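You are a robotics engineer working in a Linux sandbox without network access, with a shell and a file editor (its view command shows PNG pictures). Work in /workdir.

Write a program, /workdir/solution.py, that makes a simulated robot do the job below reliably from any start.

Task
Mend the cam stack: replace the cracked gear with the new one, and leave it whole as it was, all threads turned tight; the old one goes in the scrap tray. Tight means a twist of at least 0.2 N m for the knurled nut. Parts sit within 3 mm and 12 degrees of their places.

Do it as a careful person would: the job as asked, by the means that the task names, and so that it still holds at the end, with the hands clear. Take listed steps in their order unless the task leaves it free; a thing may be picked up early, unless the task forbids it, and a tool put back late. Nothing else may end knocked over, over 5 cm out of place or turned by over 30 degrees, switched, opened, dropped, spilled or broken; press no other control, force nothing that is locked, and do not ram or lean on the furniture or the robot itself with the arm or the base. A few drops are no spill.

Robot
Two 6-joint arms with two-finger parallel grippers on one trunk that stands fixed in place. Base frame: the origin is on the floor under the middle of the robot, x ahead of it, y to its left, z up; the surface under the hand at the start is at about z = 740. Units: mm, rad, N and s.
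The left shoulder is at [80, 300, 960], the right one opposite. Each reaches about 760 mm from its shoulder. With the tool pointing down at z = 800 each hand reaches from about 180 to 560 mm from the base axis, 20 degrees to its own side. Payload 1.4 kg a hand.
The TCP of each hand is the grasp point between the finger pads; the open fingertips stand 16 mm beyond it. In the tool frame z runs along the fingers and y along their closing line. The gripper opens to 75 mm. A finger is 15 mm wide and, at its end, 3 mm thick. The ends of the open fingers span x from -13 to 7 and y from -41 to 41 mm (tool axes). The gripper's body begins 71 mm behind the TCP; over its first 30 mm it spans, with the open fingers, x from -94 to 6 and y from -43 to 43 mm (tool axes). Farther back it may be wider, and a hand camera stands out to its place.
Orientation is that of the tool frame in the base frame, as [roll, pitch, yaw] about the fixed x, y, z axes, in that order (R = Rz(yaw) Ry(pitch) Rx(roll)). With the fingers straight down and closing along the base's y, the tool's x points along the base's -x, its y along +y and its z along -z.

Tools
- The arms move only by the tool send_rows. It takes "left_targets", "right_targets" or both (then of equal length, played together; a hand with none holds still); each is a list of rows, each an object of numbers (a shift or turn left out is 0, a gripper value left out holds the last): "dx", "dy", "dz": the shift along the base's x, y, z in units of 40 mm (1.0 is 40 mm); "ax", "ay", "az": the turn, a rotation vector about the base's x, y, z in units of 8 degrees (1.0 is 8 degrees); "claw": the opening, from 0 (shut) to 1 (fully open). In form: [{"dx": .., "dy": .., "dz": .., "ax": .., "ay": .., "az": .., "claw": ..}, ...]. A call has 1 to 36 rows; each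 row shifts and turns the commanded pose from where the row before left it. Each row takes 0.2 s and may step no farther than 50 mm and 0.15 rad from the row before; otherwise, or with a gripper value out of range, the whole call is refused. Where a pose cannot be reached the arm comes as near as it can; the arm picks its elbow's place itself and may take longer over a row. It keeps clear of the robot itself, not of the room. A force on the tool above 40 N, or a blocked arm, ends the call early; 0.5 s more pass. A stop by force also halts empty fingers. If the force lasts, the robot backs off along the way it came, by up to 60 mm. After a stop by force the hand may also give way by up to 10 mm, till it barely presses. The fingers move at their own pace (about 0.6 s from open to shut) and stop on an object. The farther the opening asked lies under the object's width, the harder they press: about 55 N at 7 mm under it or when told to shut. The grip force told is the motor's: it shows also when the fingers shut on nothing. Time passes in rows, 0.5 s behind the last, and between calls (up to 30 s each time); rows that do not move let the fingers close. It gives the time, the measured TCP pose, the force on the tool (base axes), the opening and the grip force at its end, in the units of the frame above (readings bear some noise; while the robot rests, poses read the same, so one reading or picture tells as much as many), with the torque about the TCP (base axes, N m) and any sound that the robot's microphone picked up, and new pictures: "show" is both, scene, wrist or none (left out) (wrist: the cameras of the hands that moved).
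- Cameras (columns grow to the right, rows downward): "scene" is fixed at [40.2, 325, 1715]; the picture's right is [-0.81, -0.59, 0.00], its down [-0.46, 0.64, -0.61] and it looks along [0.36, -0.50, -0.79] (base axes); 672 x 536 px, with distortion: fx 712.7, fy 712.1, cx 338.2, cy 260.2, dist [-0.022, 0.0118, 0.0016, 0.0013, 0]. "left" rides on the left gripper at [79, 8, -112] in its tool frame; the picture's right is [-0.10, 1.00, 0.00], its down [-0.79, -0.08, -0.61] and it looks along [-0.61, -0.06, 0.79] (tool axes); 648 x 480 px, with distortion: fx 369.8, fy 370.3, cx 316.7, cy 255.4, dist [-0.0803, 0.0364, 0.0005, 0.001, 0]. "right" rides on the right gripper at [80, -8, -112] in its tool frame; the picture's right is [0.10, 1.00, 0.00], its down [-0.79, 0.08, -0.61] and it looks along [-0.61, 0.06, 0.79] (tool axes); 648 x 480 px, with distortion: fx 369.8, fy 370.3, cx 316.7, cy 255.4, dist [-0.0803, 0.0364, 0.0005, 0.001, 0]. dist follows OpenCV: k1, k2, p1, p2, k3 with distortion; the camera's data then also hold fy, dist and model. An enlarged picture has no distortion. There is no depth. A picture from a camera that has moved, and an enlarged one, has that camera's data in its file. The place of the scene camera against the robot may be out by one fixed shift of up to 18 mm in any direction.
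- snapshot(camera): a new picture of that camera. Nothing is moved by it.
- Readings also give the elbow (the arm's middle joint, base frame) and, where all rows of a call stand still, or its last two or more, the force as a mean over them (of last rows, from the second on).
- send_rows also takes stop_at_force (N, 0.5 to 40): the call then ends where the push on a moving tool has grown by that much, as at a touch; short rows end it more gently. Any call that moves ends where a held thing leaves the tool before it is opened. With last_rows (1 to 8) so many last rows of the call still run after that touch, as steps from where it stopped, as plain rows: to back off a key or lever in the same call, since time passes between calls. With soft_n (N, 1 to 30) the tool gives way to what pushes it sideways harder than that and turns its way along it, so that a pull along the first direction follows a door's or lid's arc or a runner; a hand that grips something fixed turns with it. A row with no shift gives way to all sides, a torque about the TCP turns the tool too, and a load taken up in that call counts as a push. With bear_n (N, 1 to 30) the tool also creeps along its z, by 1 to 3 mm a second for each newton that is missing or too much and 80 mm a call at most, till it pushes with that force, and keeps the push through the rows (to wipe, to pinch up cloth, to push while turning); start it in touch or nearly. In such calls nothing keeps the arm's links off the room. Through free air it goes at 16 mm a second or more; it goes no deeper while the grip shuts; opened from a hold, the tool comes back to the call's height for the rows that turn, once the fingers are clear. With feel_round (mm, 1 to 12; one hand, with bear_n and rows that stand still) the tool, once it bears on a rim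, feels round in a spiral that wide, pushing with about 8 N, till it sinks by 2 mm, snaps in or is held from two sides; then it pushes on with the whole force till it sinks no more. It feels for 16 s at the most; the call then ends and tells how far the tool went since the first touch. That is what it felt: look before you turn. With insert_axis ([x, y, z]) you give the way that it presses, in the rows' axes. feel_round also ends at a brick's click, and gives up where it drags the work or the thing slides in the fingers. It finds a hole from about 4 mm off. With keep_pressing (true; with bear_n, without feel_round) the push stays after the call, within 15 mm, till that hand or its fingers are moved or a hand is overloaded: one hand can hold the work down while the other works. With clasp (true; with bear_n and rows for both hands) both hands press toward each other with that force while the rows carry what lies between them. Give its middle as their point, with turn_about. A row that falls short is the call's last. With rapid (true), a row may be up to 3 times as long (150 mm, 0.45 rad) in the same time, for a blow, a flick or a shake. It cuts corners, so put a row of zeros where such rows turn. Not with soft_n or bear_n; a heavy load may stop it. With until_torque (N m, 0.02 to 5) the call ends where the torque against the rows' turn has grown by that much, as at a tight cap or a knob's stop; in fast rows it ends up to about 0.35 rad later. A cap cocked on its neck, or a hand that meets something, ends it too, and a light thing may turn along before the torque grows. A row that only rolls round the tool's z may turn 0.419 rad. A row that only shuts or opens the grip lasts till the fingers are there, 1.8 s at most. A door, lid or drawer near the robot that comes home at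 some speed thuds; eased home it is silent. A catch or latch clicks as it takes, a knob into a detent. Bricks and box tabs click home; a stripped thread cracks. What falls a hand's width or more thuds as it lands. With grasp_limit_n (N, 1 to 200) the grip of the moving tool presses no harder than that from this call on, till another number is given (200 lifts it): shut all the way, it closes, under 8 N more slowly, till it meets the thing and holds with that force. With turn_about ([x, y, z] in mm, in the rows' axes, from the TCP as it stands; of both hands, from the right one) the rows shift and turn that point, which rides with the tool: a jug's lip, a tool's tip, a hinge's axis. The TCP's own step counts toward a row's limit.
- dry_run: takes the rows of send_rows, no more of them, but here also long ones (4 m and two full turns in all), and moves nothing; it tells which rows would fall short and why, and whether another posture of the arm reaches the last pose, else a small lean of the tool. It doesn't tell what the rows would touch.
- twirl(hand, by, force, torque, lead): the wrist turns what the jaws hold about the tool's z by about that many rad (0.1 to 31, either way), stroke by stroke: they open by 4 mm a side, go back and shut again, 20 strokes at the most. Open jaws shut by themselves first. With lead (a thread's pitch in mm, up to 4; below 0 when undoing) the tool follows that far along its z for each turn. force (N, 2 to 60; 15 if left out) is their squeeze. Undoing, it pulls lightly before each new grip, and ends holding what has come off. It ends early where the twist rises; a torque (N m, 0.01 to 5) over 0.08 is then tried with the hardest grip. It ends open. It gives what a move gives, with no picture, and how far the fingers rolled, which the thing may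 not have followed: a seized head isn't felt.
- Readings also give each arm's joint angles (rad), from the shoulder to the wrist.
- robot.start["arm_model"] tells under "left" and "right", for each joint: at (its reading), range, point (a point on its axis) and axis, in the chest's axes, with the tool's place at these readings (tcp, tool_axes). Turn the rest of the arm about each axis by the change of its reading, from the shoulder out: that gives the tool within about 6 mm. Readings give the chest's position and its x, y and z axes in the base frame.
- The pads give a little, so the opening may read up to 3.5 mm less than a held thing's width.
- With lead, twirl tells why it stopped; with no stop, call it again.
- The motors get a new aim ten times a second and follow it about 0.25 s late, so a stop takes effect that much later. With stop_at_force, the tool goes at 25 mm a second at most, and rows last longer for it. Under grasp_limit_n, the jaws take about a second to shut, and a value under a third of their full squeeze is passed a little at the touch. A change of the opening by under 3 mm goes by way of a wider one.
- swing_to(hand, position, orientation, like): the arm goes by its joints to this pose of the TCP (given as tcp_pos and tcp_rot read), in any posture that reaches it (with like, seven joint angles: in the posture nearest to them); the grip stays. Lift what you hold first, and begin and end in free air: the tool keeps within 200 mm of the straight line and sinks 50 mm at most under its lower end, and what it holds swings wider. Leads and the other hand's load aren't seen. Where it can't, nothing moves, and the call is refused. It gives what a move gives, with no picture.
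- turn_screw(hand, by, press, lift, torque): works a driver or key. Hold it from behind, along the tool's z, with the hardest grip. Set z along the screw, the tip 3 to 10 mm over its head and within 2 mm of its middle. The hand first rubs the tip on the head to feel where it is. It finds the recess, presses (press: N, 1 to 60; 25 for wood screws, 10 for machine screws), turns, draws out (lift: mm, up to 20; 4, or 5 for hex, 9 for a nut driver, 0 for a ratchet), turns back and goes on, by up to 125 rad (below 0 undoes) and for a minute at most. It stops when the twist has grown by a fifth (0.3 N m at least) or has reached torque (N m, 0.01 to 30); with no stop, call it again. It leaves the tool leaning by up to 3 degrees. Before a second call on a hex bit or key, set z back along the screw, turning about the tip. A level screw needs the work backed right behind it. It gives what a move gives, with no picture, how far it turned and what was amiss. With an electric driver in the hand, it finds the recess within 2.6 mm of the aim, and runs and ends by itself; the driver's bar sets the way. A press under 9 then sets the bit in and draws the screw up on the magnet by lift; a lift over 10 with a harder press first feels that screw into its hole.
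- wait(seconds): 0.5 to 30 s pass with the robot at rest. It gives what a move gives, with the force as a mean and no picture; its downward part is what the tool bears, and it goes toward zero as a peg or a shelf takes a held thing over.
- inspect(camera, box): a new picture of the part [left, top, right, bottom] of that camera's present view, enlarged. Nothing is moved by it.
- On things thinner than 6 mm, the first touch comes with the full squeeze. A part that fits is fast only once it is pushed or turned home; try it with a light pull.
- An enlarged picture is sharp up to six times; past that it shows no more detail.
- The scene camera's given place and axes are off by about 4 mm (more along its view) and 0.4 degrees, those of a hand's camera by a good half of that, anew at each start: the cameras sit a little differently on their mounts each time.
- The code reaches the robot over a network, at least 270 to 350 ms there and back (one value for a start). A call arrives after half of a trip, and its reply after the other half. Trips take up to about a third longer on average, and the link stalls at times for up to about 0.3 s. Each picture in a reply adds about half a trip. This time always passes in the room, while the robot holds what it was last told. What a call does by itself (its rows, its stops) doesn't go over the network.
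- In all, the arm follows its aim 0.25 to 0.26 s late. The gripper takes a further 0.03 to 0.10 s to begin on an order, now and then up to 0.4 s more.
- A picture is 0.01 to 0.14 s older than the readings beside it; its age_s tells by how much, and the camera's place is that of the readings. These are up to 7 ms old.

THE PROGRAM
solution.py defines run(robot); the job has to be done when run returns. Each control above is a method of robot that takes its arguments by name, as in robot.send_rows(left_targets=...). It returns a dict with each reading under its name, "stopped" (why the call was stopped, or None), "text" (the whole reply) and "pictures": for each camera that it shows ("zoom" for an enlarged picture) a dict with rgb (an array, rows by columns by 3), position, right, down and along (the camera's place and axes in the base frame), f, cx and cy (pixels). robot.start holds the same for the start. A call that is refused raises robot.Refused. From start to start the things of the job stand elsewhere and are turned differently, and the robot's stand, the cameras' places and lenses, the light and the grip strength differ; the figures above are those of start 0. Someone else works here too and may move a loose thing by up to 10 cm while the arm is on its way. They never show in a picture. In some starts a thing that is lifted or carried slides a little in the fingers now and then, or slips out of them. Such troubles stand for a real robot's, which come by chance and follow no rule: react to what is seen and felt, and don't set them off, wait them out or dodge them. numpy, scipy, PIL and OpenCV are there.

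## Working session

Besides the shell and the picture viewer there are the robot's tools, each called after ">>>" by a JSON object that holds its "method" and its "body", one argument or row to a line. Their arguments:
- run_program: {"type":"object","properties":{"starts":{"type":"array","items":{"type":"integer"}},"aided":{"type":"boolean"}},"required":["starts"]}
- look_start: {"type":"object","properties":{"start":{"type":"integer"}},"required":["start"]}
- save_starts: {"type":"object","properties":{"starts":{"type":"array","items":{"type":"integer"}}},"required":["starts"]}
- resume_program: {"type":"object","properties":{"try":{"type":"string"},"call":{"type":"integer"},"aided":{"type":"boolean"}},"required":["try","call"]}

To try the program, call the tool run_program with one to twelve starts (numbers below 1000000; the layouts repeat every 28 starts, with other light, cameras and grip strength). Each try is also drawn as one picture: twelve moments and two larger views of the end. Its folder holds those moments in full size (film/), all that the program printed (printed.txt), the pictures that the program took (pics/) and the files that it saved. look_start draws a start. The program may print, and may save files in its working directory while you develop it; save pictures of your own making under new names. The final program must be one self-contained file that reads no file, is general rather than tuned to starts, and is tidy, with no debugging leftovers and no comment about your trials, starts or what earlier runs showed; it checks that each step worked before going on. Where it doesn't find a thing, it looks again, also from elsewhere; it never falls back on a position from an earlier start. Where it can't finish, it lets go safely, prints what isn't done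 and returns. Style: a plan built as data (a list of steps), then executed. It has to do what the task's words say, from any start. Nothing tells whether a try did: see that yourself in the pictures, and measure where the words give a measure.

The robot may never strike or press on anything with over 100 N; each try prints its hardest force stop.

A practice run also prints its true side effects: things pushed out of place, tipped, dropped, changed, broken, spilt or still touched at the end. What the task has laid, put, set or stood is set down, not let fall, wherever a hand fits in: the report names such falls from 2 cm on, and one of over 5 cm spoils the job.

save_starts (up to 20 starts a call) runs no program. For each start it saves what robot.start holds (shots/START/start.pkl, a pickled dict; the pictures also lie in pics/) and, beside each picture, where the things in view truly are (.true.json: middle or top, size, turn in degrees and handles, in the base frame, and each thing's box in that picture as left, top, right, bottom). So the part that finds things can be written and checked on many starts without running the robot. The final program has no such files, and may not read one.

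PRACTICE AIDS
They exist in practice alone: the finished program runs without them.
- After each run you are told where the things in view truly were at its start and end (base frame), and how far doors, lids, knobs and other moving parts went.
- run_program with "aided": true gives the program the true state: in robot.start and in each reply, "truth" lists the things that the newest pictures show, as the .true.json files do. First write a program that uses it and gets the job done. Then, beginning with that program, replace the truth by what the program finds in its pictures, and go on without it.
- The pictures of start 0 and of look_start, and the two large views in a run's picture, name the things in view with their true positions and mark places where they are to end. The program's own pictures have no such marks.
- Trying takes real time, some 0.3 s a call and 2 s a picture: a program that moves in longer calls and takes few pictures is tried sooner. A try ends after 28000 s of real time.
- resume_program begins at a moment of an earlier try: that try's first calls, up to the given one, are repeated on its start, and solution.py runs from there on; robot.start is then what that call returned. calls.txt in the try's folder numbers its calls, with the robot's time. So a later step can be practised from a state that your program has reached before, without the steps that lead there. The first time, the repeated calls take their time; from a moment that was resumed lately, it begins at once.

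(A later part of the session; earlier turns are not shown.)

>>> {"method": "run_program", "body": {
  "starts": [233,234,235,236,237,238,239,240,241,242,243,244],
  "aided": false
}}

```text
start 233: the program ran to its end; ended at 1048 s after 639 calls; force stops 0; side effects: none; picture: runs/041_start233/film.png
truly, at the start (base frame, mm): new gear middle [354.0, -99.0, 748.0], turned -135.0 degrees; pattern cam middle [464.0, -80.0, 795.0], turned -90.0 degrees; pattern cam middle [464.0, -81.0, 805.0], turned -90.0 degrees; pattern cam middle [464.0, -80.0, 815.0], turned -90.0 degrees; pattern cam middle [464.0, -80.0, 825.0], turned -90.0 degrees; pattern cam middle [464.0, -80.0, 835.0], turned -90.0 degrees; pattern cam middle [464.0, -81.0, 845.0], turned -90.0 degrees; pressure plate middle [464.0, -80.0, 854.0], turned -90.0 degrees; knurled nut middle [464.0, -80.0, 865.0], turned -90.0 degrees; cracked gear middle [464.0, -80.0, 782.0], turned -90.0 degrees; scrap top [537.0, 78.0, 744.0], turned 179.0 degrees; top end bell middle [449.0, 300.0, 764.0], turned -90.0 degrees; thick washer middle [419.0, 193.0, 744.0], turned -90.0 degrees; thick washer middle [474.0, 193.0, 744.0], turned -90.0 degrees; thumb nut middle [549.0, 300.0, 747.0], turned -90.0 degrees; brush cartridge middle [549.0, 240.0, 750.0], turned -90.0 degrees
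truly, at the end (base frame, mm): new gear middle [464.0, -80.0, 782.0], turned -90.0 degrees; pattern cam middle [464.0, -81.0, 795.0], turned -90.0 degrees; pattern cam middle [464.0, -82.0, 805.0], turned -90.0 degrees; pattern cam middle [464.0, -80.0, 815.0], turned -90.0 degrees; pattern cam middle [464.0, -80.0, 825.0], turned -90.0 degrees; pattern cam middle [464.0, -80.0, 835.0], turned -91.0 degrees; pattern cam middle [464.0, -81.0, 845.0], turned -90.0 degrees; pressure plate middle [464.0, -80.0, 854.0], turned -82.0 degrees; knurled nut middle [464.0, -80.0, 865.0], turned -111.0 degrees; cracked gear middle [541.0, 76.0, 752.0], turned -88.0 degrees; scrap top [537.0, 78.0, 744.0], turned 179.0 degrees; top end bell middle [449.0, 300.0, 764.0], turned -90.0 degrees; thick washer middle [419.0, 193.0, 744.0], turned -90.0 degrees; thick washer middle [474.0, 193.0, 744.0], turned -90.0 degrees; scrap tray middle [537.0, 78.0, 751.0], turned 179.0 degrees; thumb nut middle [549.0, 360.0, 747.0], turned -90.0 degrees
set cam 1 aside: the fingers came to the wrong height on the red cam
The cam stack is mended.

start 234: the program ran to its end; ended at 1005 s after 620 calls; force stops 0; side effects: none; picture: runs/041_start234/film.png
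truly, at the start (base frame, mm): new gear middle [349.0, -2.0, 748.0], turned -137.0 degrees; pattern cam middle [464.0, -130.0, 795.0], turned -90.0 degrees; pattern cam middle [464.0, -131.0, 805.0], turned -90.0 degrees; pattern cam middle [464.0, -130.0, 815.0], turned -90.0 degrees; pattern cam middle [464.0, -130.0, 825.0], turned -90.0 degrees; pattern cam middle [464.0, -130.0, 835.0], turned -90.0 degrees; pattern cam middle [464.0, -131.0, 845.0], turned -90.0 degrees; pressure plate middle [464.0, -130.0, 854.0], turned -90.0 degrees; knurled nut middle [464.0, -130.0, 865.0], turned -90.0 degrees; cracked gear middle [464.0, -130.0, 782.0], turned -90.0 degrees; scrap top [526.0, 47.0, 744.0], turned -82.0 degrees; top end bell middle [449.0, 250.0, 764.0], turned -90.0 degrees; thick washer middle [419.0, 143.0, 744.0], turned -90.0 degrees; thick washer middle [474.0, 143.0, 744.0], turned -90.0 degrees; thumb nut middle [549.0, 310.0, 747.0], turned -90.0 degrees; thumb nut middle [549.0, 250.0, 747.0], turned -90.0 degrees
truly, at the end (base frame, mm): new gear middle [464.0, -130.0, 782.0], turned -91.0 degrees; pattern cam middle [464.0, -130.0, 795.0], turned -90.0 degrees; pattern cam middle [464.0, -131.0, 805.0], turned -90.0 degrees; pattern cam middle [464.0, -130.0, 815.0], turned -90.0 degrees; pattern cam middle [464.0, -131.0, 825.0], turned -90.0 degrees; pattern cam middle [464.0, -130.0, 835.0], turned -90.0 degrees; pattern cam middle [464.0, -130.0, 845.0], turned -90.0 degrees; pressure plate middle [464.0, -130.0, 854.0], turned -77.0 degrees; knurled nut middle [464.0, -130.0, 865.0], turned -100.0 degrees; cracked gear middle [529.0, 47.0, 752.0], turned -89.0 degrees; scrap top [526.0, 47.0, 744.0], turned -82.0 degrees; top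 end bell middle [449.0, 250.0, 764.0], turned -90.0 degrees; thick washer middle [419.0, 143.0, 744.0], turned -90.0 degrees; scrap tray middle [526.0, 47.0, 751.0], turned -82.0 degrees; studded end bell middle [424.0, 565.0, 800.0], turned -90.0 degrees; thumb nut middle [549.0, 310.0, 747.0], turned -90.0 degrees
The cam stack is mended.

start 235: the program ran to its end; ended at 986 s after 625 calls; force stops 0; side effects: none; picture: runs/041_start235/film.png
truly, at the start (base frame, mm): new gear middle [318.0, -30.0, 748.0], turned 38.0 degrees; pattern cam middle [464.0, -80.0, 795.0], turned -90.0 degrees; pattern cam middle [464.0, -81.0, 805.0], turned -90.0 degrees; pattern cam middle [464.0, -80.0, 815.0], turned -90.0 degrees; pattern cam middle [464.0, -80.0, 825.0], turned -90.0 degrees; pattern cam middle [464.0, -80.0, 835.0], turned -90.0 degrees; pattern cam middle [464.0, -81.0, 845.0], turned -90.0 degrees; pressure plate middle [464.0, -80.0, 854.0], turned -90.0 degrees; knurled nut middle [464.0, -80.0, 865.0], turned -90.0 degrees; cracked gear middle [464.0, -80.0, 782.0], turned -90.0 degrees; scrap top [413.0, 93.0, 744.0], turned 178.0 degrees; top end bell middle [449.0, 300.0, 764.0], turned -90.0 degrees; thick washer middle [419.0, 193.0, 744.0], turned -90.0 degrees; thick washer middle [474.0, 193.0, 744.0], turned -90.0 degrees; scrap tray middle [413.0, 93.0, 751.0], turned 178.0 degrees; thumb nut middle [549.0, 300.0, 747.0], turned -90.0 degrees
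truly, at the end (base frame, mm): new gear middle [464.0, -80.0, 782.0], turned -90.0 degrees; pattern cam middle [464.0, -81.0, 795.0], turned -90.0 degrees; pattern cam middle [465.0, -81.0, 805.0], turned -90.0 degrees; pattern cam middle [464.0, -80.0, 815.0], turned -90.0 degrees; pattern cam middle [464.0, -80.0, 825.0], turned -90.0 degrees; pattern cam middle [464.0, -80.0, 835.0], turned -90.0 degrees; pattern cam middle [464.0, -81.0, 845.0], turned -90.0 degrees; pressure plate middle [464.0, -80.0, 854.0], turned -80.0 degrees; knurled nut middle [464.0, -80.0, 865.0], turned -66.0 degrees; cracked gear middle [414.0, 96.0, 752.0], turned -29.0 degrees; scrap top [413.0, 93.0, 744.0], turned 178.0 degrees; top end bell middle [449.0, 300.0, 764.0], turned -90.0 degrees; scrap tray middle [413.0, 93.0, 751.0], turned 178.0 degrees; thick washer middle [419.0, 193.0, 744.0], turned -90.0 degrees; thick washer middle [474.0, 193.0, 744.0], turned -90.0 degrees; thumb nut middle [549.0, 360.0, 747.0], turned -90.0 degrees
The cam stack is mended.

start 236: the program ran to its end; ended at 1049 s after 645 calls; force stops 0; side effects: none; picture: runs/041_start236/film.png
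truly, at the start (base frame, mm): new gear middle [318.0, -33.0, 748.0], turned -77.0 degrees; pattern cam middle [464.0, -80.0, 795.0], turned -90.0 degrees; pattern cam middle [464.0, -81.0, 805.0], turned -90.0 degrees; pattern cam middle [464.0, -80.0, 815.0], turned -90.0 degrees; pattern cam middle [464.0, -80.0, 825.0], turned -90.0 degrees; pattern cam middle [464.0, -80.0, 835.0], turned -90.0 degrees; pattern cam middle [464.0, -81.0, 845.0], turned -90.0 degrees; pressure plate middle [464.0, -80.0, 854.0], turned -90.0 degrees; knurled nut middle [464.0, -80.0, 865.0], turned -90.0 degrees; cracked gear middle [464.0, -80.0, 782.0], turned -90.0 degrees; scrap top [391.0, 100.0, 744.0], turned -24.0 degrees; top end bell middle [449.0, 300.0, 764.0], turned -90.0 degrees; thick washer middle [419.0, 193.0, 744.0], turned -90.0 degrees; thick washer middle [474.0, 193.0, 744.0], turned -90.0 degrees; scrap tray middle [391.0, 100.0, 751.0], turned -24.0 degrees; thumb nut middle [549.0, 300.0, 747.0], turned -90.0 degrees
truly, at the end (base frame, mm): new gear middle [464.0, -80.0, 782.0], turned -90.0 degrees; pattern cam middle [464.0, -80.0, 795.0], turned -90.0 degrees; pattern cam middle [464.0, -82.0, 805.0], turned -90.0 degrees; pattern cam middle [464.0, -80.0, 815.0], turned -90.0 degrees; pattern cam middle [464.0, -80.0, 825.0], turned -90.0 degrees; pattern cam middle [464.0, -80.0, 835.0], turned -90.0 degrees; pattern cam middle [464.0, -81.0, 845.0], turned -90.0 degrees; pressure plate middle [464.0, -80.0, 854.0], turned -81.0 degrees; knurled nut middle [464.0, -80.0, 865.0], turned -115.0 degrees; cracked gear middle [390.0, 98.0, 752.0], turned -44.0 degrees; scrap top [391.0, 100.0, 744.0], turned -24.0 degrees; top end bell middle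 [449.0, 300.0, 764.0], turned -90.0 degrees; scrap tray middle [391.0, 100.0, 751.0], turned -24.0 degrees; thick washer middle [419.0, 193.0, 744.0], turned -90.0 degrees; thick washer middle [474.0, 193.0, 744.0], turned -90.0 degrees; thumb nut middle [549.0, 360.0, 747.0], turned -90.0 degrees
set the pressure plate aside: the fingers came to the wrong height on the pressure plate
set the pressure plate aside: the fingers came to the wrong height on the pressure plate
set the pressure plate aside: the fingers came to the wrong height on the pressure plate
The cam stack is mended.

start 237: the program ran to its end; ended at 1084 s after 666 calls; force stops 0; side effects: none; picture: runs/041_start237/film.png
truly, at the start (base frame, mm): new gear middle [353.0, 92.0, 748.0], turned 90.0 degrees; pattern cam middle [464.0, -80.0, 795.0], turned -90.0 degrees; pattern cam middle [464.0, -81.0, 805.0], turned -90.0 degrees; pattern cam middle [464.0, -80.0, 815.0], turned -90.0 degrees; pattern cam middle [464.0, -80.0, 825.0], turned -90.0 degrees; pattern cam middle [464.0, -80.0, 835.0], turned -90.0 degrees; pattern cam middle [464.0, -81.0, 845.0], turned -90.0 degrees; pressure plate middle [464.0, -80.0, 854.0], turned -90.0 degrees; knurled nut middle [464.0, -80.0, 865.0], turned -90.0 degrees; cracked gear middle [464.0, -80.0, 782.0], turned -90.0 degrees; scrap top [589.0, 3.0, 744.0], turned -65.0 degrees; top end bell middle [449.0, 300.0, 764.0], turned -90.0 degrees; thick washer middle [419.0, 193.0, 744.0], turned -90.0 degrees; thick washer middle [474.0, 193.0, 744.0], turned -90.0 degrees; thumb nut middle [549.0, 300.0, 747.0], turned -90.0 degrees; brush cartridge middle [549.0, 240.0, 750.0], turned -90.0 degrees
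truly, at the end (base frame, mm): new gear middle [464.0, -80.0, 782.0], turned -91.0 degrees; pattern cam middle [464.0, -80.0, 795.0], turned -90.0 degrees; pattern cam middle [464.0, -81.0, 805.0], turned -90.0 degrees; pattern cam middle [464.0, -80.0, 815.0], turned -90.0 degrees; pattern cam middle [464.0, -80.0, 825.0], turned -90.0 degrees; pattern cam middle [464.0, -80.0, 835.0], turned -90.0 degrees; pattern cam middle [464.0, -81.0, 845.0], turned -90.0 degrees; pressure plate middle [464.0, -80.0, 854.0], turned -85.0 degrees; knurled nut middle [464.0, -80.0, 865.0], turned -160.0 degrees; cracked gear middle [592.0, 2.0, 752.0], turned -89.0 degrees; top end bell middle [449.0, 300.0, 764.0], turned -90.0 degrees; thick washer middle [419.0, 193.0, 744.0], turned -90.0 degrees; thick washer middle [474.0, 193.0, 744.0], turned -90.0 degrees; scrap tray middle [589.0, 3.0, 751.0], turned -65.0 degrees; thumb nut middle [549.0, 360.0, 747.0], turned -90.0 degrees; thumb nut middle [549.0, 300.0, 747.0], turned -90.0 degrees
fit the pressure plate: the fingers came to the wrong height on the pressure plate
put the nut on: the knurled nut slipped from the fingers
The cam stack is mended.

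start 238: the program ran to its end; ended at 1044 s after 640 calls; force stops 0; side effects: none; picture: runs/041_start238/film.png
truly, at the start (base frame, mm): new gear middle [374.0, -29.0, 748.0], turned 50.0 degrees; pattern cam middle [464.0, -80.0, 795.0], turned -90.0 degrees; pattern cam middle [464.0, -81.0, 805.0], turned -90.0 degrees; pattern cam middle [464.0, -80.0, 815.0], turned -90.0 degrees; pattern cam middle [464.0, -80.0, 825.0], turned -90.0 degrees; pattern cam middle [464.0, -80.0, 835.0], turned -90.0 degrees; pattern cam middle [464.0, -81.0, 845.0], turned -90.0 degrees; pressure plate middle [464.0, -80.0, 854.0], turned -90.0 degrees; knurled nut middle [464.0, -80.0, 865.0], turned -90.0 degrees; cracked gear middle [464.0, -80.0, 782.0], turned -90.0 degrees; scrap top [543.0, 38.0, 744.0], turned -124.0 degrees; top end bell middle [449.0, 300.0, 764.0], turned -90.0 degrees; thick washer middle [419.0, 193.0, 744.0], turned -90.0 degrees; thick washer middle [474.0, 193.0, 744.0], turned -90.0 degrees; thumb nut middle [549.0, 300.0, 747.0], turned -90.0 degrees; brush cartridge middle [549.0, 240.0, 750.0], turned -90.0 degrees
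truly, at the end (base frame, mm): new gear middle [464.0, -80.0, 782.0], turned -90.0 degrees; pattern cam middle [464.0, -80.0, 795.0], turned -90.0 degrees; pattern cam middle [465.0, -82.0, 805.0], turned -91.0 degrees; pattern cam middle [464.0, -80.0, 815.0], turned -90.0 degrees; pattern cam middle [464.0, -80.0, 825.0], turned -90.0 degrees; pattern cam middle [464.0, -80.0, 835.0], turned -90.0 degrees; pattern cam middle [464.0, -81.0, 845.0], turned -90.0 degrees; pressure plate middle [464.0, -80.0, 854.0], turned -81.0 degrees; knurled nut middle [464.0, -80.0, 865.0], turned -67.0 degrees; cracked gear middle [544.0, 38.0, 752.0], turned -104.0 degrees; scrap top [543.0, 38.0, 744.0], turned -124.0 degrees; top end bell middle [449.0, 300.0, 764.0], turned -90.0 degrees; thick washer middle [419.0, 193.0, 744.0], turned -90.0 degrees; scrap tray middle [543.0, 38.0, 751.0], turned -124.0 degrees; thick washer middle [474.0, 193.0, 744.0], turned -90.0 degrees; thumb nut middle [549.0, 360.0, 747.0], turned -90.0 degrees
set the pressure plate aside: the fingers came to the wrong height on the pressure plate
The cam stack is mended.

start 239: the program ran to its end; ended at 1029 s after 630 calls; force stops 0; side effects: none; picture: runs/041_start239/film.png
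truly, at the start (base frame, mm): new gear middle [438.0, -90.0, 748.0], turned 112.0 degrees; pattern cam middle [514.0, -180.0, 795.0], turned -90.0 degrees; pattern cam middle [514.0, -181.0, 805.0], turned -90.0 degrees; pattern cam middle [514.0, -180.0, 815.0], turned -90.0 degrees; pattern cam middle [514.0, -180.0, 825.0], turned -90.0 degrees; pattern cam middle [514.0, -180.0, 835.0], turned -90.0 degrees; pattern cam middle [514.0, -181.0, 845.0], turned -90.0 degrees; pressure plate middle [514.0, -180.0, 854.0], turned -90.0 degrees; knurled nut middle [514.0, -180.0, 865.0], turned -90.0 degrees; cracked gear middle [514.0, -180.0, 782.0], turned -90.0 degrees; scrap top [555.0, -33.0, 744.0], turned -78.0 degrees; top end bell middle [499.0, 200.0, 764.0], turned -90.0 degrees; studded end bell middle [474.0, 515.0, 800.0], turned -90.0 degrees; thick washer middle [469.0, 93.0, 744.0], turned -90.0 degrees; thumb nut middle [599.0, 260.0, 747.0], turned -90.0 degrees; thick washer middle [524.0, 93.0, 744.0], turned -90.0 degrees
truly, at the end (base frame, mm): new gear middle [514.0, -180.0, 782.0], turned -90.0 degrees; pattern cam middle [514.0, -180.0, 795.0], turned -90.0 degrees; pattern cam middle [514.0, -181.0, 805.0], turned -91.0 degrees; pattern cam middle [514.0, -180.0, 815.0], turned -90.0 degrees; pattern cam middle [514.0, -180.0, 825.0], turned -90.0 degrees; pattern cam middle [514.0, -180.0, 835.0], turned -91.0 degrees; pattern cam middle [514.0, -181.0, 845.0], turned -91.0 degrees; pressure plate middle [514.0, -180.0, 854.0], turned -84.0 degrees; knurled nut middle [514.0, -180.0, 865.0], turned -28.0 degrees; cracked gear middle [555.0, -36.0, 752.0], turned -90.0 degrees; scrap top [555.0, -33.0, 744.0], turned -78.0 degrees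; scrap tray middle [555.0, -33.0, 751.0], turned -78.0 degrees; top end bell middle [499.0, 200.0, 764.0], turned -90.0 degrees; studded end bell middle [474.0, 515.0, 800.0], turned -90.0 degrees; thick washer middle [469.0, 93.0, 744.0], turned -90.0 degrees; thumb nut middle [599.0, 260.0, 747.0], turned -90.0 degrees
The cam stack is mended.

start 240: the program ran to its end; ended at 1002 s after 603 calls; force stops 0; side effects: none; picture: runs/041_start240/film.png
truly, at the start (base frame, mm): new gear middle [408.0, 110.0, 748.0], turned 171.0 degrees; pattern cam middle [464.0, -80.0, 795.0], turned -90.0 degrees; pattern cam middle [464.0, -81.0, 805.0], turned -90.0 degrees; pattern cam middle [464.0, -80.0, 815.0], turned -90.0 degrees; pattern cam middle [464.0, -80.0, 825.0], turned -90.0 degrees; pattern cam middle [464.0, -80.0, 835.0], turned -90.0 degrees; pattern cam middle [464.0, -81.0, 845.0], turned -90.0 degrees; pressure plate middle [464.0, -80.0, 854.0], turned -90.0 degrees; knurled nut middle [464.0, -80.0, 865.0], turned -90.0 degrees; cracked gear middle [464.0, -80.0, 782.0], turned -90.0 degrees; scrap top [559.0, 43.0, 744.0], turned -107.0 degrees; top end bell middle [449.0, 300.0, 764.0], turned -90.0 degrees; thick washer middle [419.0, 193.0, 744.0], turned -90.0 degrees; thick washer middle [474.0, 193.0, 744.0], turned -90.0 degrees; thumb nut middle [549.0, 300.0, 747.0], turned -90.0 degrees; brush cartridge middle [549.0, 240.0, 750.0], turned -90.0 degrees
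truly, at the end (base frame, mm): new gear middle [464.0, -80.0, 782.0], turned -91.0 degrees; pattern cam middle [464.0, -80.0, 795.0], turned -90.0 degrees; pattern cam middle [464.0, -81.0, 805.0], turned -90.0 degrees; pattern cam middle [464.0, -80.0, 815.0], turned -90.0 degrees; pattern cam middle [464.0, -80.0, 825.0], turned -90.0 degrees; pattern cam middle [464.0, -79.0, 835.0], turned -90.0 degrees; pattern cam middle [464.0, -81.0, 845.0], turned -91.0 degrees; pressure plate middle [464.0, -80.0, 854.0], turned -81.0 degrees; knurled nut middle [464.0, -80.0, 865.0], turned -114.0 degrees; cracked gear middle [560.0, 43.0, 752.0], turned -89.0 degrees; scrap top [559.0, 43.0, 744.0], turned -107.0 degrees; top end bell middle [449.0, 300.0, 764.0], turned -90.0 degrees; thick washer middle [419.0, 193.0, 744.0], turned -90.0 degrees; thick washer middle [474.0, 193.0, 744.0], turned -90.0 degrees; scrap tray middle [559.0, 43.0, 751.0], turned -107.0 degrees; thumb nut middle [549.0, 360.0, 747.0], turned -90.0 degrees
The cam stack is mended.

start 241: the program ran to its end; ended at 1104 s after 659 calls; force stops 0; side effects: none; picture: runs/041_start241/film.png
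truly, at the start (base frame, mm): new gear middle [541.0, -148.0, 748.0], turned 40.0 degrees; pattern cam middle [464.0, -80.0, 795.0], turned -90.0 degrees; pattern cam middle [464.0, -81.0, 805.0], turned -90.0 degrees; pattern cam middle [464.0, -80.0, 815.0], turned -90.0 degrees; pattern cam middle [464.0, -80.0, 825.0], turned -90.0 degrees; pattern cam middle [464.0, -80.0, 835.0], turned -90.0 degrees; pattern cam middle [464.0, -81.0, 845.0], turned -90.0 degrees; pressure plate middle [464.0, -80.0, 854.0], turned -90.0 degrees; knurled nut middle [464.0, -80.0, 865.0], turned -90.0 degrees; cracked gear middle [464.0, -80.0, 782.0], turned -90.0 degrees; scrap top [479.0, 95.0, 744.0], turned -173.0 degrees; top end bell middle [449.0, 300.0, 764.0], turned -90.0 degrees; thick washer middle [419.0, 193.0, 744.0], turned -90.0 degrees; thick washer middle [474.0, 193.0, 744.0], turned -90.0 degrees; thumb nut middle [549.0, 300.0, 747.0], turned -90.0 degrees; brush cartridge middle [549.0, 240.0, 750.0], turned -90.0 degrees
truly, at the end (base frame, mm): new gear middle [464.0, -80.0, 782.0], turned -90.0 degrees; pattern cam middle [464.0, -81.0, 795.0], turned -90.0 degrees; pattern cam middle [464.0, -82.0, 805.0], turned -90.0 degrees; pattern cam middle [464.0, -80.0, 815.0], turned -90.0 degrees; pattern cam middle [464.0, -80.0, 825.0], turned -90.0 degrees; pattern cam middle [464.0, -80.0, 835.0], turned -90.0 degrees; pattern cam middle [465.0, -81.0, 845.0], turned -90.0 degrees; pressure plate middle [464.0, -80.0, 854.0], turned -86.0 degrees; knurled nut middle [464.0, -80.0, 865.0], turned -70.0 degrees; cracked gear middle [481.0, 92.0, 752.0], turned -90.0 degrees; scrap top [479.0, 95.0, 744.0], turned -173.0 degrees; top end bell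 middle [449.0, 300.0, 764.0], turned -90.0 degrees; thick washer middle [419.0, 193.0, 744.0], turned -90.0 degrees; scrap tray middle [479.0, 95.0, 751.0], turned -173.0 degrees; thick washer middle [474.0, 193.0, 744.0], turned -90.0 degrees; thumb nut middle [549.0, 360.0, 747.0], turned -90.0 degrees
The cam stack is mended.

start 242: the program ran to its end; ended at 1065 s after 626 calls; force stops 0; side effects: none; picture: runs/041_start242/film.png
truly, at the start (base frame, mm): new gear middle [448.0, -305.0, 748.0], turned 161.0 degrees; pattern cam middle [464.0, -180.0, 795.0], turned -90.0 degrees; pattern cam middle [464.0, -181.0, 805.0], turned -90.0 degrees; pattern cam middle [464.0, -180.0, 815.0], turned -90.0 degrees; pattern cam middle [464.0, -180.0, 825.0], turned -90.0 degrees; pattern cam middle [464.0, -180.0, 835.0], turned -90.0 degrees; pattern cam middle [464.0, -181.0, 845.0], turned -90.0 degrees; pressure plate middle [464.0, -180.0, 854.0], turned -90.0 degrees; knurled nut middle [464.0, -180.0, 865.0], turned -90.0 degrees; cracked gear middle [464.0, -180.0, 782.0], turned -90.0 degrees; scrap top [568.0, -23.0, 744.0], turned -97.0 degrees; top end bell middle [449.0, 200.0, 764.0], turned -90.0 degrees; thick washer middle [419.0, 93.0, 744.0], turned -90.0 degrees; studded end bell middle [424.0, 515.0, 800.0], turned -90.0 degrees; thumb nut middle [549.0, 260.0, 747.0], turned -90.0 degrees; thumb nut middle [549.0, 200.0, 747.0], turned -90.0 degrees
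truly, at the end (base frame, mm): new gear middle [464.0, -180.0, 782.0], turned -90.0 degrees; pattern cam middle [464.0, -180.0, 795.0], turned -89.0 degrees; pattern cam middle [464.0, -181.0, 805.0], turned -89.0 degrees; pattern cam middle [464.0, -180.0, 815.0], turned -89.0 degrees; pattern cam middle [464.0, -180.0, 825.0], turned -89.0 degrees; pattern cam middle [464.0, -180.0, 835.0], turned -89.0 degrees; pattern cam middle [464.0, -181.0, 845.0], turned -90.0 degrees; pressure plate middle [464.0, -180.0, 854.0], turned -81.0 degrees; knurled nut middle [464.0, -180.0, 865.0], turned -98.0 degrees; cracked gear middle [567.0, -24.0, 752.0], turned -89.0 degrees; scrap top [568.0, -23.0, 744.0], turned -97.0 degrees; top end bell middle [449.0, 200.0, 764.0], turned -90.0 degrees; studded end bell middle [424.0, 515.0, 800.0], turned -90.0 degrees; thumb nut middle [549.0, 260.0, 747.0], turned -90.0 degrees; scrap tray middle [568.0, -23.0, 751.0], turned -97.0 degrees; belt pulley middle [574.0, 330.0, 748.0], turned -90.0 degrees
The cam stack is mended.

start 243: the program ran to its end; ended at 1142 s after 693 calls; force stops 0; side effects: none; picture: runs/041_start243/film.png
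truly, at the start (base frame, mm): new gear middle [437.0, 25.0, 748.0], turned -55.0 degrees; pattern cam middle [514.0, -180.0, 795.0], turned -90.0 degrees; pattern cam middle [514.0, -181.0, 805.0], turned -90.0 degrees; pattern cam middle [514.0, -180.0, 815.0], turned -90.0 degrees; pattern cam middle [514.0, -180.0, 825.0], turned -90.0 degrees; pattern cam middle [514.0, -180.0, 835.0], turned -90.0 degrees; pattern cam middle [514.0, -181.0, 845.0], turned -90.0 degrees; pressure plate middle [514.0, -180.0, 854.0], turned -90.0 degrees; knurled nut middle [514.0, -180.0, 865.0], turned -90.0 degrees; cracked gear middle [514.0, -180.0, 782.0], turned -90.0 degrees; scrap top [583.0, 3.0, 744.0], turned -86.0 degrees; top end bell middle [499.0, 200.0, 764.0], turned -90.0 degrees; thick washer middle [469.0, 93.0, 744.0], turned -90.0 degrees; studded end bell middle [474.0, 515.0, 800.0], turned -90.0 degrees; thumb nut middle [599.0, 260.0, 747.0], turned -90.0 degrees; thick washer middle [524.0, 93.0, 744.0], turned -90.0 degrees
truly, at the end (base frame, mm): new gear middle [514.0, -180.0, 782.0], turned -90.0 degrees; pattern cam middle [514.0, -181.0, 795.0], turned -90.0 degrees; pattern cam middle [514.0, -181.0, 805.0], turned -90.0 degrees; pattern cam middle [514.0, -180.0, 815.0], turned -90.0 degrees; pattern cam middle [514.0, -180.0, 825.0], turned -90.0 degrees; pattern cam middle [514.0, -180.0, 835.0], turned -91.0 degrees; pattern cam middle [514.0, -181.0, 845.0], turned -90.0 degrees; pressure plate middle [514.0, -180.0, 854.0], turned -76.0 degrees; knurled nut middle [514.0, -180.0, 865.0], turned -160.0 degrees; cracked gear middle [586.0, 3.0, 752.0], turned -74.0 degrees; scrap top [583.0, 3.0, 744.0], turned -86.0 degrees;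 top end bell middle [499.0, 200.0, 764.0], turned -90.0 degrees; studded end bell middle [474.0, 515.0, 800.0], turned -90.0 degrees; scrap tray middle [583.0, 3.0, 751.0], turned -86.0 degrees; thick washer middle [469.0, 93.0, 744.0], turned -90.0 degrees; thumb nut middle [599.0, 260.0, 747.0], turned -90.0 degrees
fit cam 3: the fingers came to the wrong height on the yellow cam
fit cam 3: the yellow cam slipped from the fingers
put the nut on: the knurled nut slipped from the fingers
The cam stack is mended.

start 244: the program ran to its end; ended at 1120 s after 663 calls; force stops 0; side effects: none; picture: runs/041_start244/film.png
truly, at the start (base frame, mm): new gear middle [432.0, 106.0, 748.0], turned -1.0 degrees; pattern cam middle [464.0, -80.0, 795.0], turned -90.0 degrees; pattern cam middle [464.0, -81.0, 805.0], turned -90.0 degrees; pattern cam middle [464.0, -80.0, 815.0], turned -90.0 degrees; pattern cam middle [464.0, -80.0, 825.0], turned -90.0 degrees; pattern cam middle [464.0, -80.0, 835.0], turned -90.0 degrees; pattern cam middle [464.0, -81.0, 845.0], turned -90.0 degrees; pressure plate middle [464.0, -80.0, 854.0], turned -90.0 degrees; knurled nut middle [464.0, -80.0, 865.0], turned -90.0 degrees; cracked gear middle [464.0, -80.0, 782.0], turned -90.0 degrees; scrap top [348.0, -114.0, 744.0], turned -88.0 degrees; top end bell middle [449.0, 300.0, 764.0], turned -90.0 degrees; scrap tray middle [348.0, -114.0, 751.0], turned -88.0 degrees; thick washer middle [419.0, 193.0, 744.0], turned -90.0 degrees; thick washer middle [474.0, 193.0, 744.0], turned -90.0 degrees; thumb nut middle [549.0, 300.0, 747.0], turned -90.0 degrees
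truly, at the end (base frame, mm): new gear middle [464.0, -80.0, 782.0], turned -90.0 degrees; pattern cam middle [464.0, -80.0, 795.0], turned -90.0 degrees; pattern cam middle [465.0, -81.0, 805.0], turned -91.0 degrees; pattern cam middle [464.0, -80.0, 815.0], turned -90.0 degrees; pattern cam middle [464.0, -80.0, 825.0], turned -90.0 degrees; pattern cam middle [464.0, -80.0, 835.0], turned -90.0 degrees; pattern cam middle [464.0, -81.0, 845.0], turned -90.0 degrees; pressure plate middle [464.0, -80.0, 854.0], turned -92.0 degrees; knurled nut middle [464.0, -80.0, 865.0], turned -110.0 degrees; cracked gear middle [349.0, -116.0, 752.0], turned -89.0 degrees; scrap top [348.0, -114.0, 744.0], turned -88.0 degrees; scrap tray middle [348.0, -114.0, 751.0], turned -88.0 degrees; top end bell middle [449.0, 300.0, 764.0], turned -90.0 degrees; thick washer middle [419.0, 193.0, 744.0], turned -90.0 degrees; thick washer middle [474.0, 193.0, 744.0], turned -90.0 degrees; thumb nut middle [549.0, 360.0, 747.0], turned -90.0 degrees
fit the pressure plate: the fingers came to the wrong height on the pressure plate
The cam stack is mended.
```

```bash
cd /workdir; cmp solution.py tmp/final_v2.py && echo same; python3 tmp/order.py 041; ls tmp/order_041.png; for d in runs/041_start*; do echo $d $(grep -a -c . $d/printed.txt); done; ls runs/041_start233; cat tmp/order.py
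```

```text
same
(400, 640, 3)
tmp/order_041.png
runs/041_start233 2
runs/041_start234 1
runs/041_start235 1
runs/041_start236 4
runs/041_start237 3
runs/041_start238 2
runs/041_start239 1
runs/041_start240 1
runs/041_start241 1
runs/041_start242 1
runs/041_start243 4
runs/041_start244 2
calls.txt
film
film.png
pics
printed.txt
solution.py
import sys, glob, cv2, numpy as np
tiles=[]
for d in sorted(glob.glob('runs/%s_start*'%sys.argv[1])):
    fs=sorted(glob.glob(d+'/film/*.png'))
    a,b=cv2.imread(fs[0]),cv2.imread(fs[-1])
    h,w=a.shape[:2]
    hsv=cv2.cvtColor(a,cv2.COLOR_BGR2HSV)
    s=w/500
    m=((hsv[...,1]>130)&(hsv[...,2]>40)).astype(np.float32)
    m[:, :int(.42*w)]=0; m[:, int(.7*w):]=0; m[int(.72*h):]=0; m[:int(.35*h)]=0
    k=cv2.blur(m,(int(20*s),int(50*s)))
    y,x=np.unravel_index(k.argmax(),k.shape)
    crop=lambda i: cv2.resize(i[y-int(45*s):y+int(55*s),x-int(25*s):x+int(25*s)],(150,300),interpolation=cv2.INTER_CUBIC)
    t=np.hstack([crop(a),crop(b),np.zeros((300,6,3),np.uint8)])
    t=np.clip(t*1.4,0,255).astype(np.uint8)
    cv2.putText(t,d.split('start')[1],(3,16),0,.55,(255,255,255),2)
    tiles.append(t)
while len(tiles)%4: tiles.append(0*tiles[0])
cv2.imwrite('tmp/order_%s.png'%sys.argv[1],np.vstack([np.hstack(tiles[i:i+4]) for i in range(0,len(tiles),4)]))
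print(a.shape)
```

View /workdir/tmp/order_041.png

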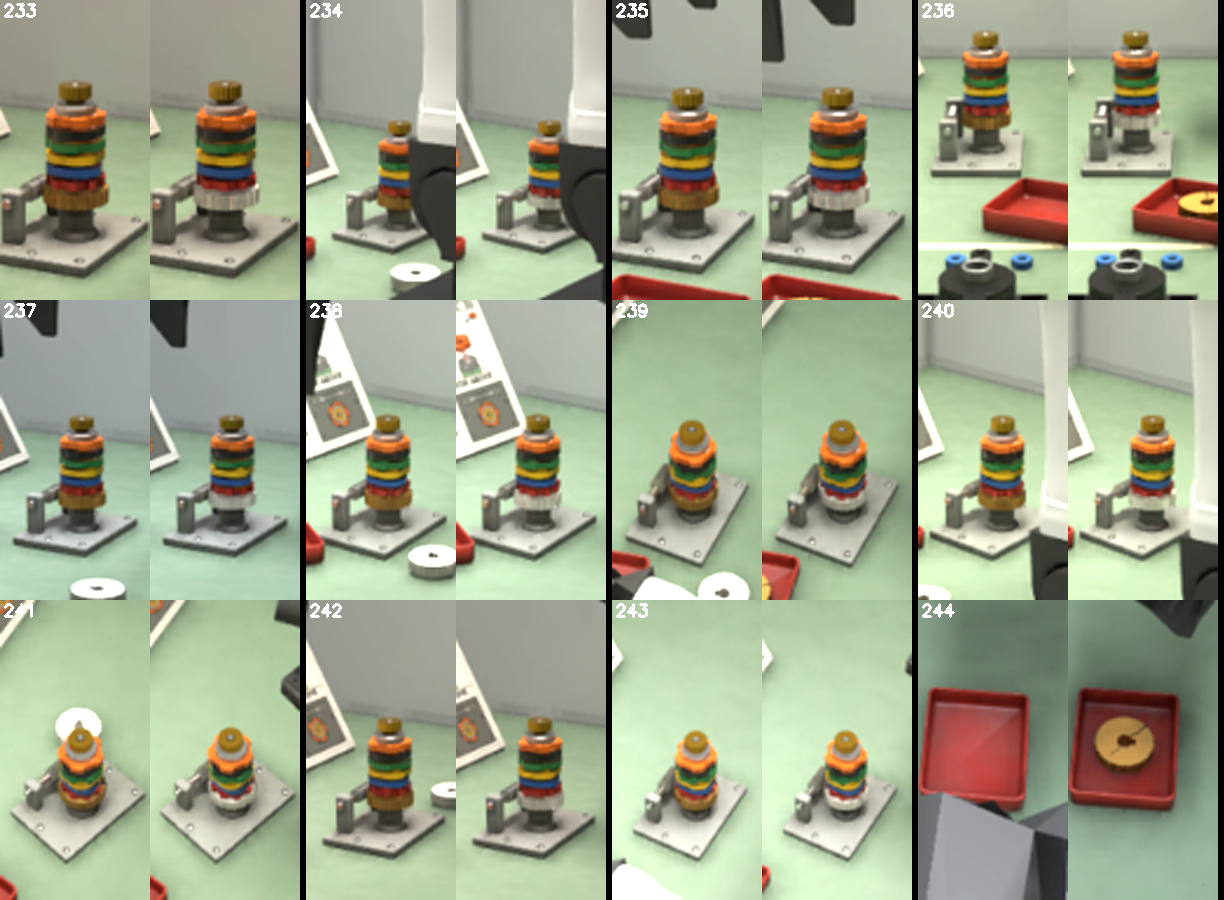

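View /workdir/runs/041_start243/film.png

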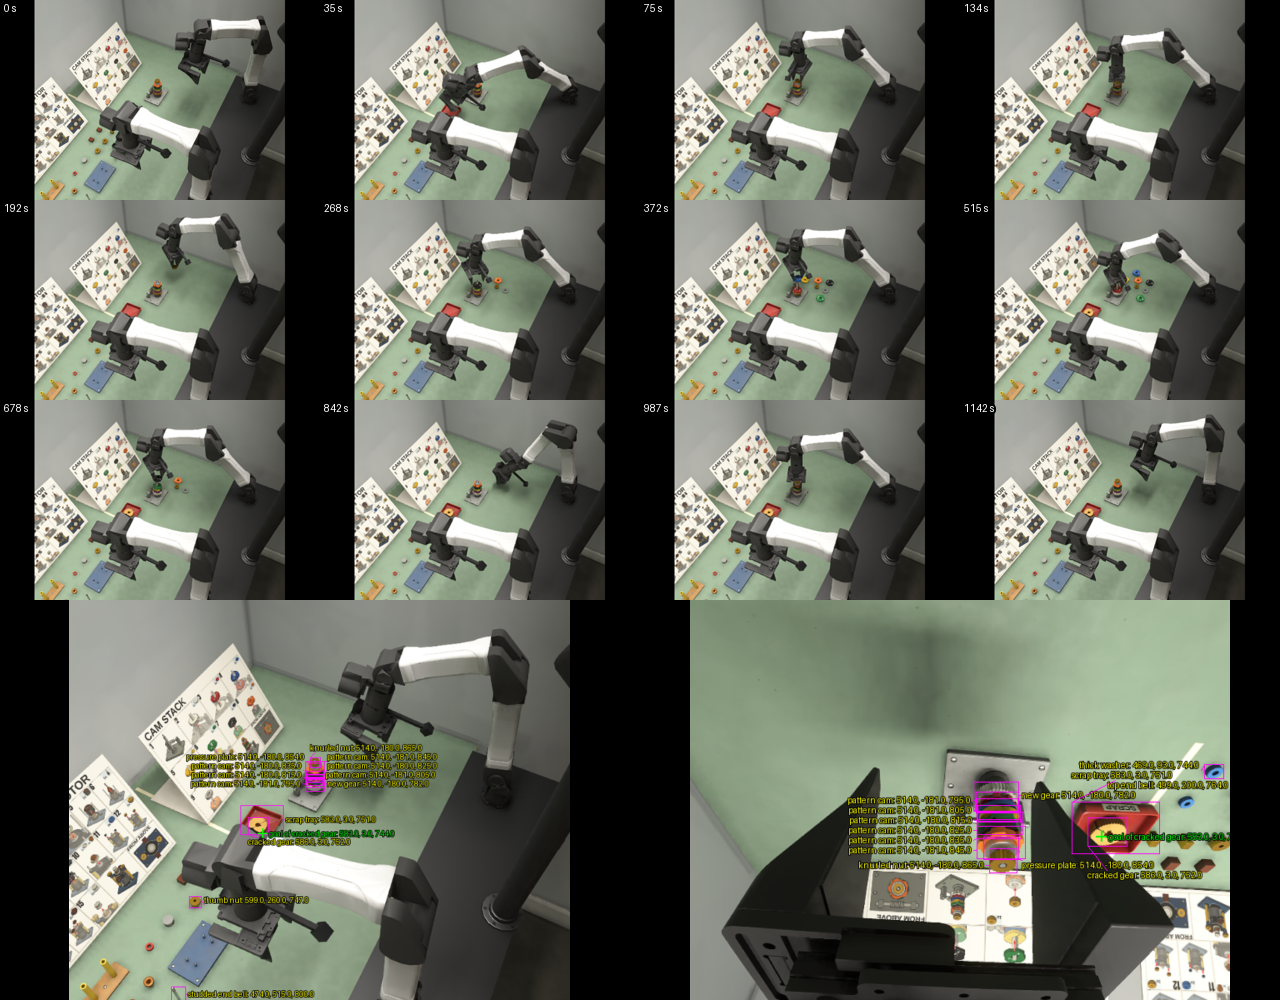

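```bash
cd /workdir; ls runs/041_start244/film | head -20; ls runs/041_start244/pics | wc -l; ls runs/041_start244/pics | tail -6;  tail -25 runs/041_start244/calls.txt | cut -c1-260; cat runs/041_start243/printed.txt; cat tmp/m2.py
```

```text
00_0s.png
01_36s.png
02_78s.png
03_123s.png
04_174s.png
05_249s.png
06_387s.png
07_534s.png
08_696s.png
09_816s.png
10_963s.png
11_1120s.png
258
639_right.json
639_right.png
682_right.json
682_right.png
717_right.json
717_right.png
639 1086.7 s send_rows
640 1087.9 s send_rows
641 1089.3 s send_rows
642 1090.6 s send_rows
643 1092.0 s send_rows
644 1093.3 s send_rows
645 1094.6 s send_rows
646 1095.9 s send_rows
647 1097.2 s send_rows
648 1098.5 s send_rows
649 1099.8 s send_rows
650 1101.2 s send_rows
651 1102.5 s send_rows
652 1103.8 s send_rows
653 1105.1 s send_rows
654 1106.5 s send_rows
655 1107.6 s send_rows
656 1109.1 s send_rows
657 1111.3 s send_rows
658 1112.9 s send_rows
659 1114.2 s send_rows
660 1114.6 s snapshot
661 1117.2 s send_rows
662 1118.8 s send_rows
663 1120.1 s send_rows
fit cam 3: the fingers came to the wrong height on the yellow cam
fit cam 3: the yellow cam slipped from the fingers
put the nut on: the knurled nut slipped from the fingers
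The cam stack is mended.
import sys, glob, cv2, numpy as np, os
rows=[]
for d in sys.argv[1:]:
    fs=sorted(glob.glob('runs/'+d+'/pics/*_right.png'),key=lambda f:int(os.path.basename(f).split('_')[0]))
    t=[]
    for f in (fs[2],fs[-1]):
        i=cv2.imread(f)[100:480,150:500].copy(); cv2.putText(i,d[-3:]+' '+os.path.basename(f)[:4],(3,20),0,.7,(0,255,255),2); t.append(i)
    rows.append(np.vstack(t))
cv2.imwrite('tmp/m2.png',np.hstack(rows))
```

```bash
cd /workdir; python3 - <<'E'
import cv2,glob,numpy as np,os
d='runs/041_start244/film/'
a,b=cv2.imread(d+'00_0s.png'),cv2.imread(d+'11_1120s.png')
cv2.imwrite('tmp/c244.png',np.hstack([a,b]))
fs=sorted(glob.glob('runs/041_start243/pics/*_right.png'),key=lambda f:int(os.path.basename(f).split('_')[0]))
# pictures in which much yellow shows, during the rebuild
out=[]
for f in fs:
    i=cv2.imread(f); h=cv2.cvtColor(i,cv2.COLOR_BGR2HSV)[150:400,200:450]
    y=((abs(h[...,0].astype(int)-23)<4)&(h[...,1]>140)&(h[...,2]>90)).sum()
    n=int(os.path.basename(f).split('_')[0])
    if y>5000 and n>350: out.append((n,y,i))
print([(n,y) for n,y,_ in out])
t=[]
for n,y,i in out[-12:]:
    i=i[120:440,160:480].copy(); cv2.putText(i,str(n),(3,20),0,.7,(255,0,255),2); t.append(i)
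while len(t)%4: t.append(0*t[0])
cv2.imwrite('tmp/y243.png',np.vstack([np.hstack(t[k:k+4]) for k in range(0,len(t),4)]))
E
for s in $(seq 233 244); do echo -n "$s: "; tail -75 runs/041_start$s/calls.txt | awk '{printf "%s", ($4=="snapshot"?"S":".")} END{print ""}'; done
```

```text
[(367, np.int64(7576)), (377, np.int64(7394)), (395, np.int64(7751)), (398, np.int64(6607)), (402, np.int64(5957)), (409, np.int64(6241))]
233: ...................................S...................................S...
234: .....................................S.................................S...
235: .....S.......................................S.........................S...
236: ...................................S...................................S...
237: ...S.........................................S.........................S...
238: .S..........................................S..........................S...
239: ..........S.....................................S......................S...
240: .....................................S.................................S...
241: ...S.......................................S...........................S...
242: .................................S.....................................S...
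243: ...S....................................S..............................S...
244: .....................................S.................................S...
```

View /workdir/tmp/c244.png

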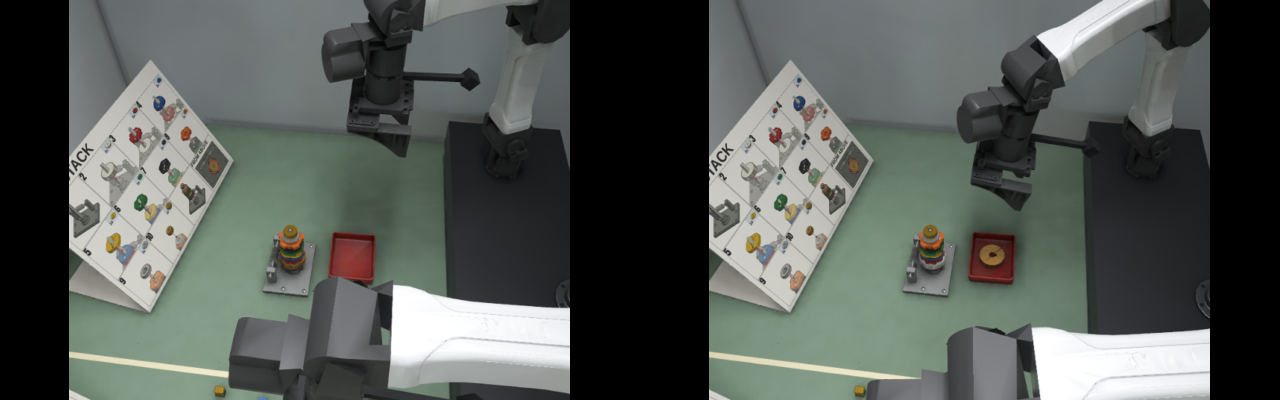

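View /workdir/tmp/y243.png

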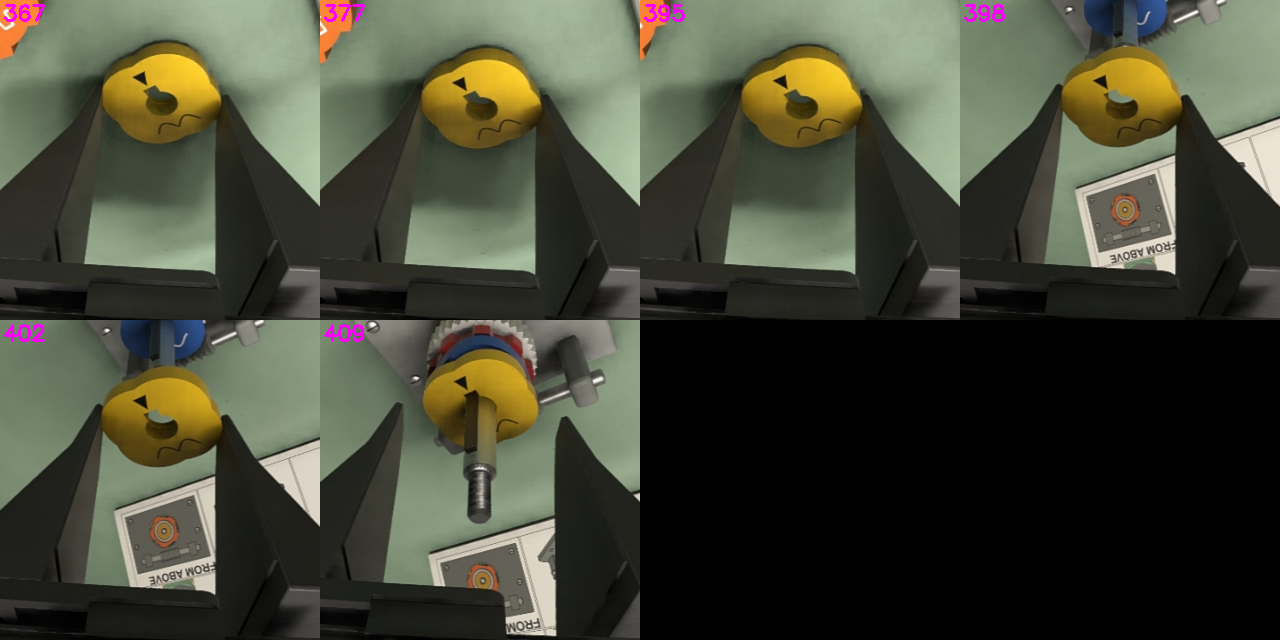

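```bash
cd /workdir; python3 - <<'E'
import cv2,numpy as np
d='runs/041_start244/film/'
t=[cv2.resize(cv2.imread(d+f)[215:300,255:325],None,fx=6,fy=6,interpolation=cv2.INTER_CUBIC) for f in ('00_0s.png','11_1120s.png')]
cv2.imwrite('tmp/c244.png',np.clip(np.hstack(t)*1.7,0,255).astype(np.uint8))
E
cmp solution.py tmp/final_v2.py && echo same
```

```text
same
```

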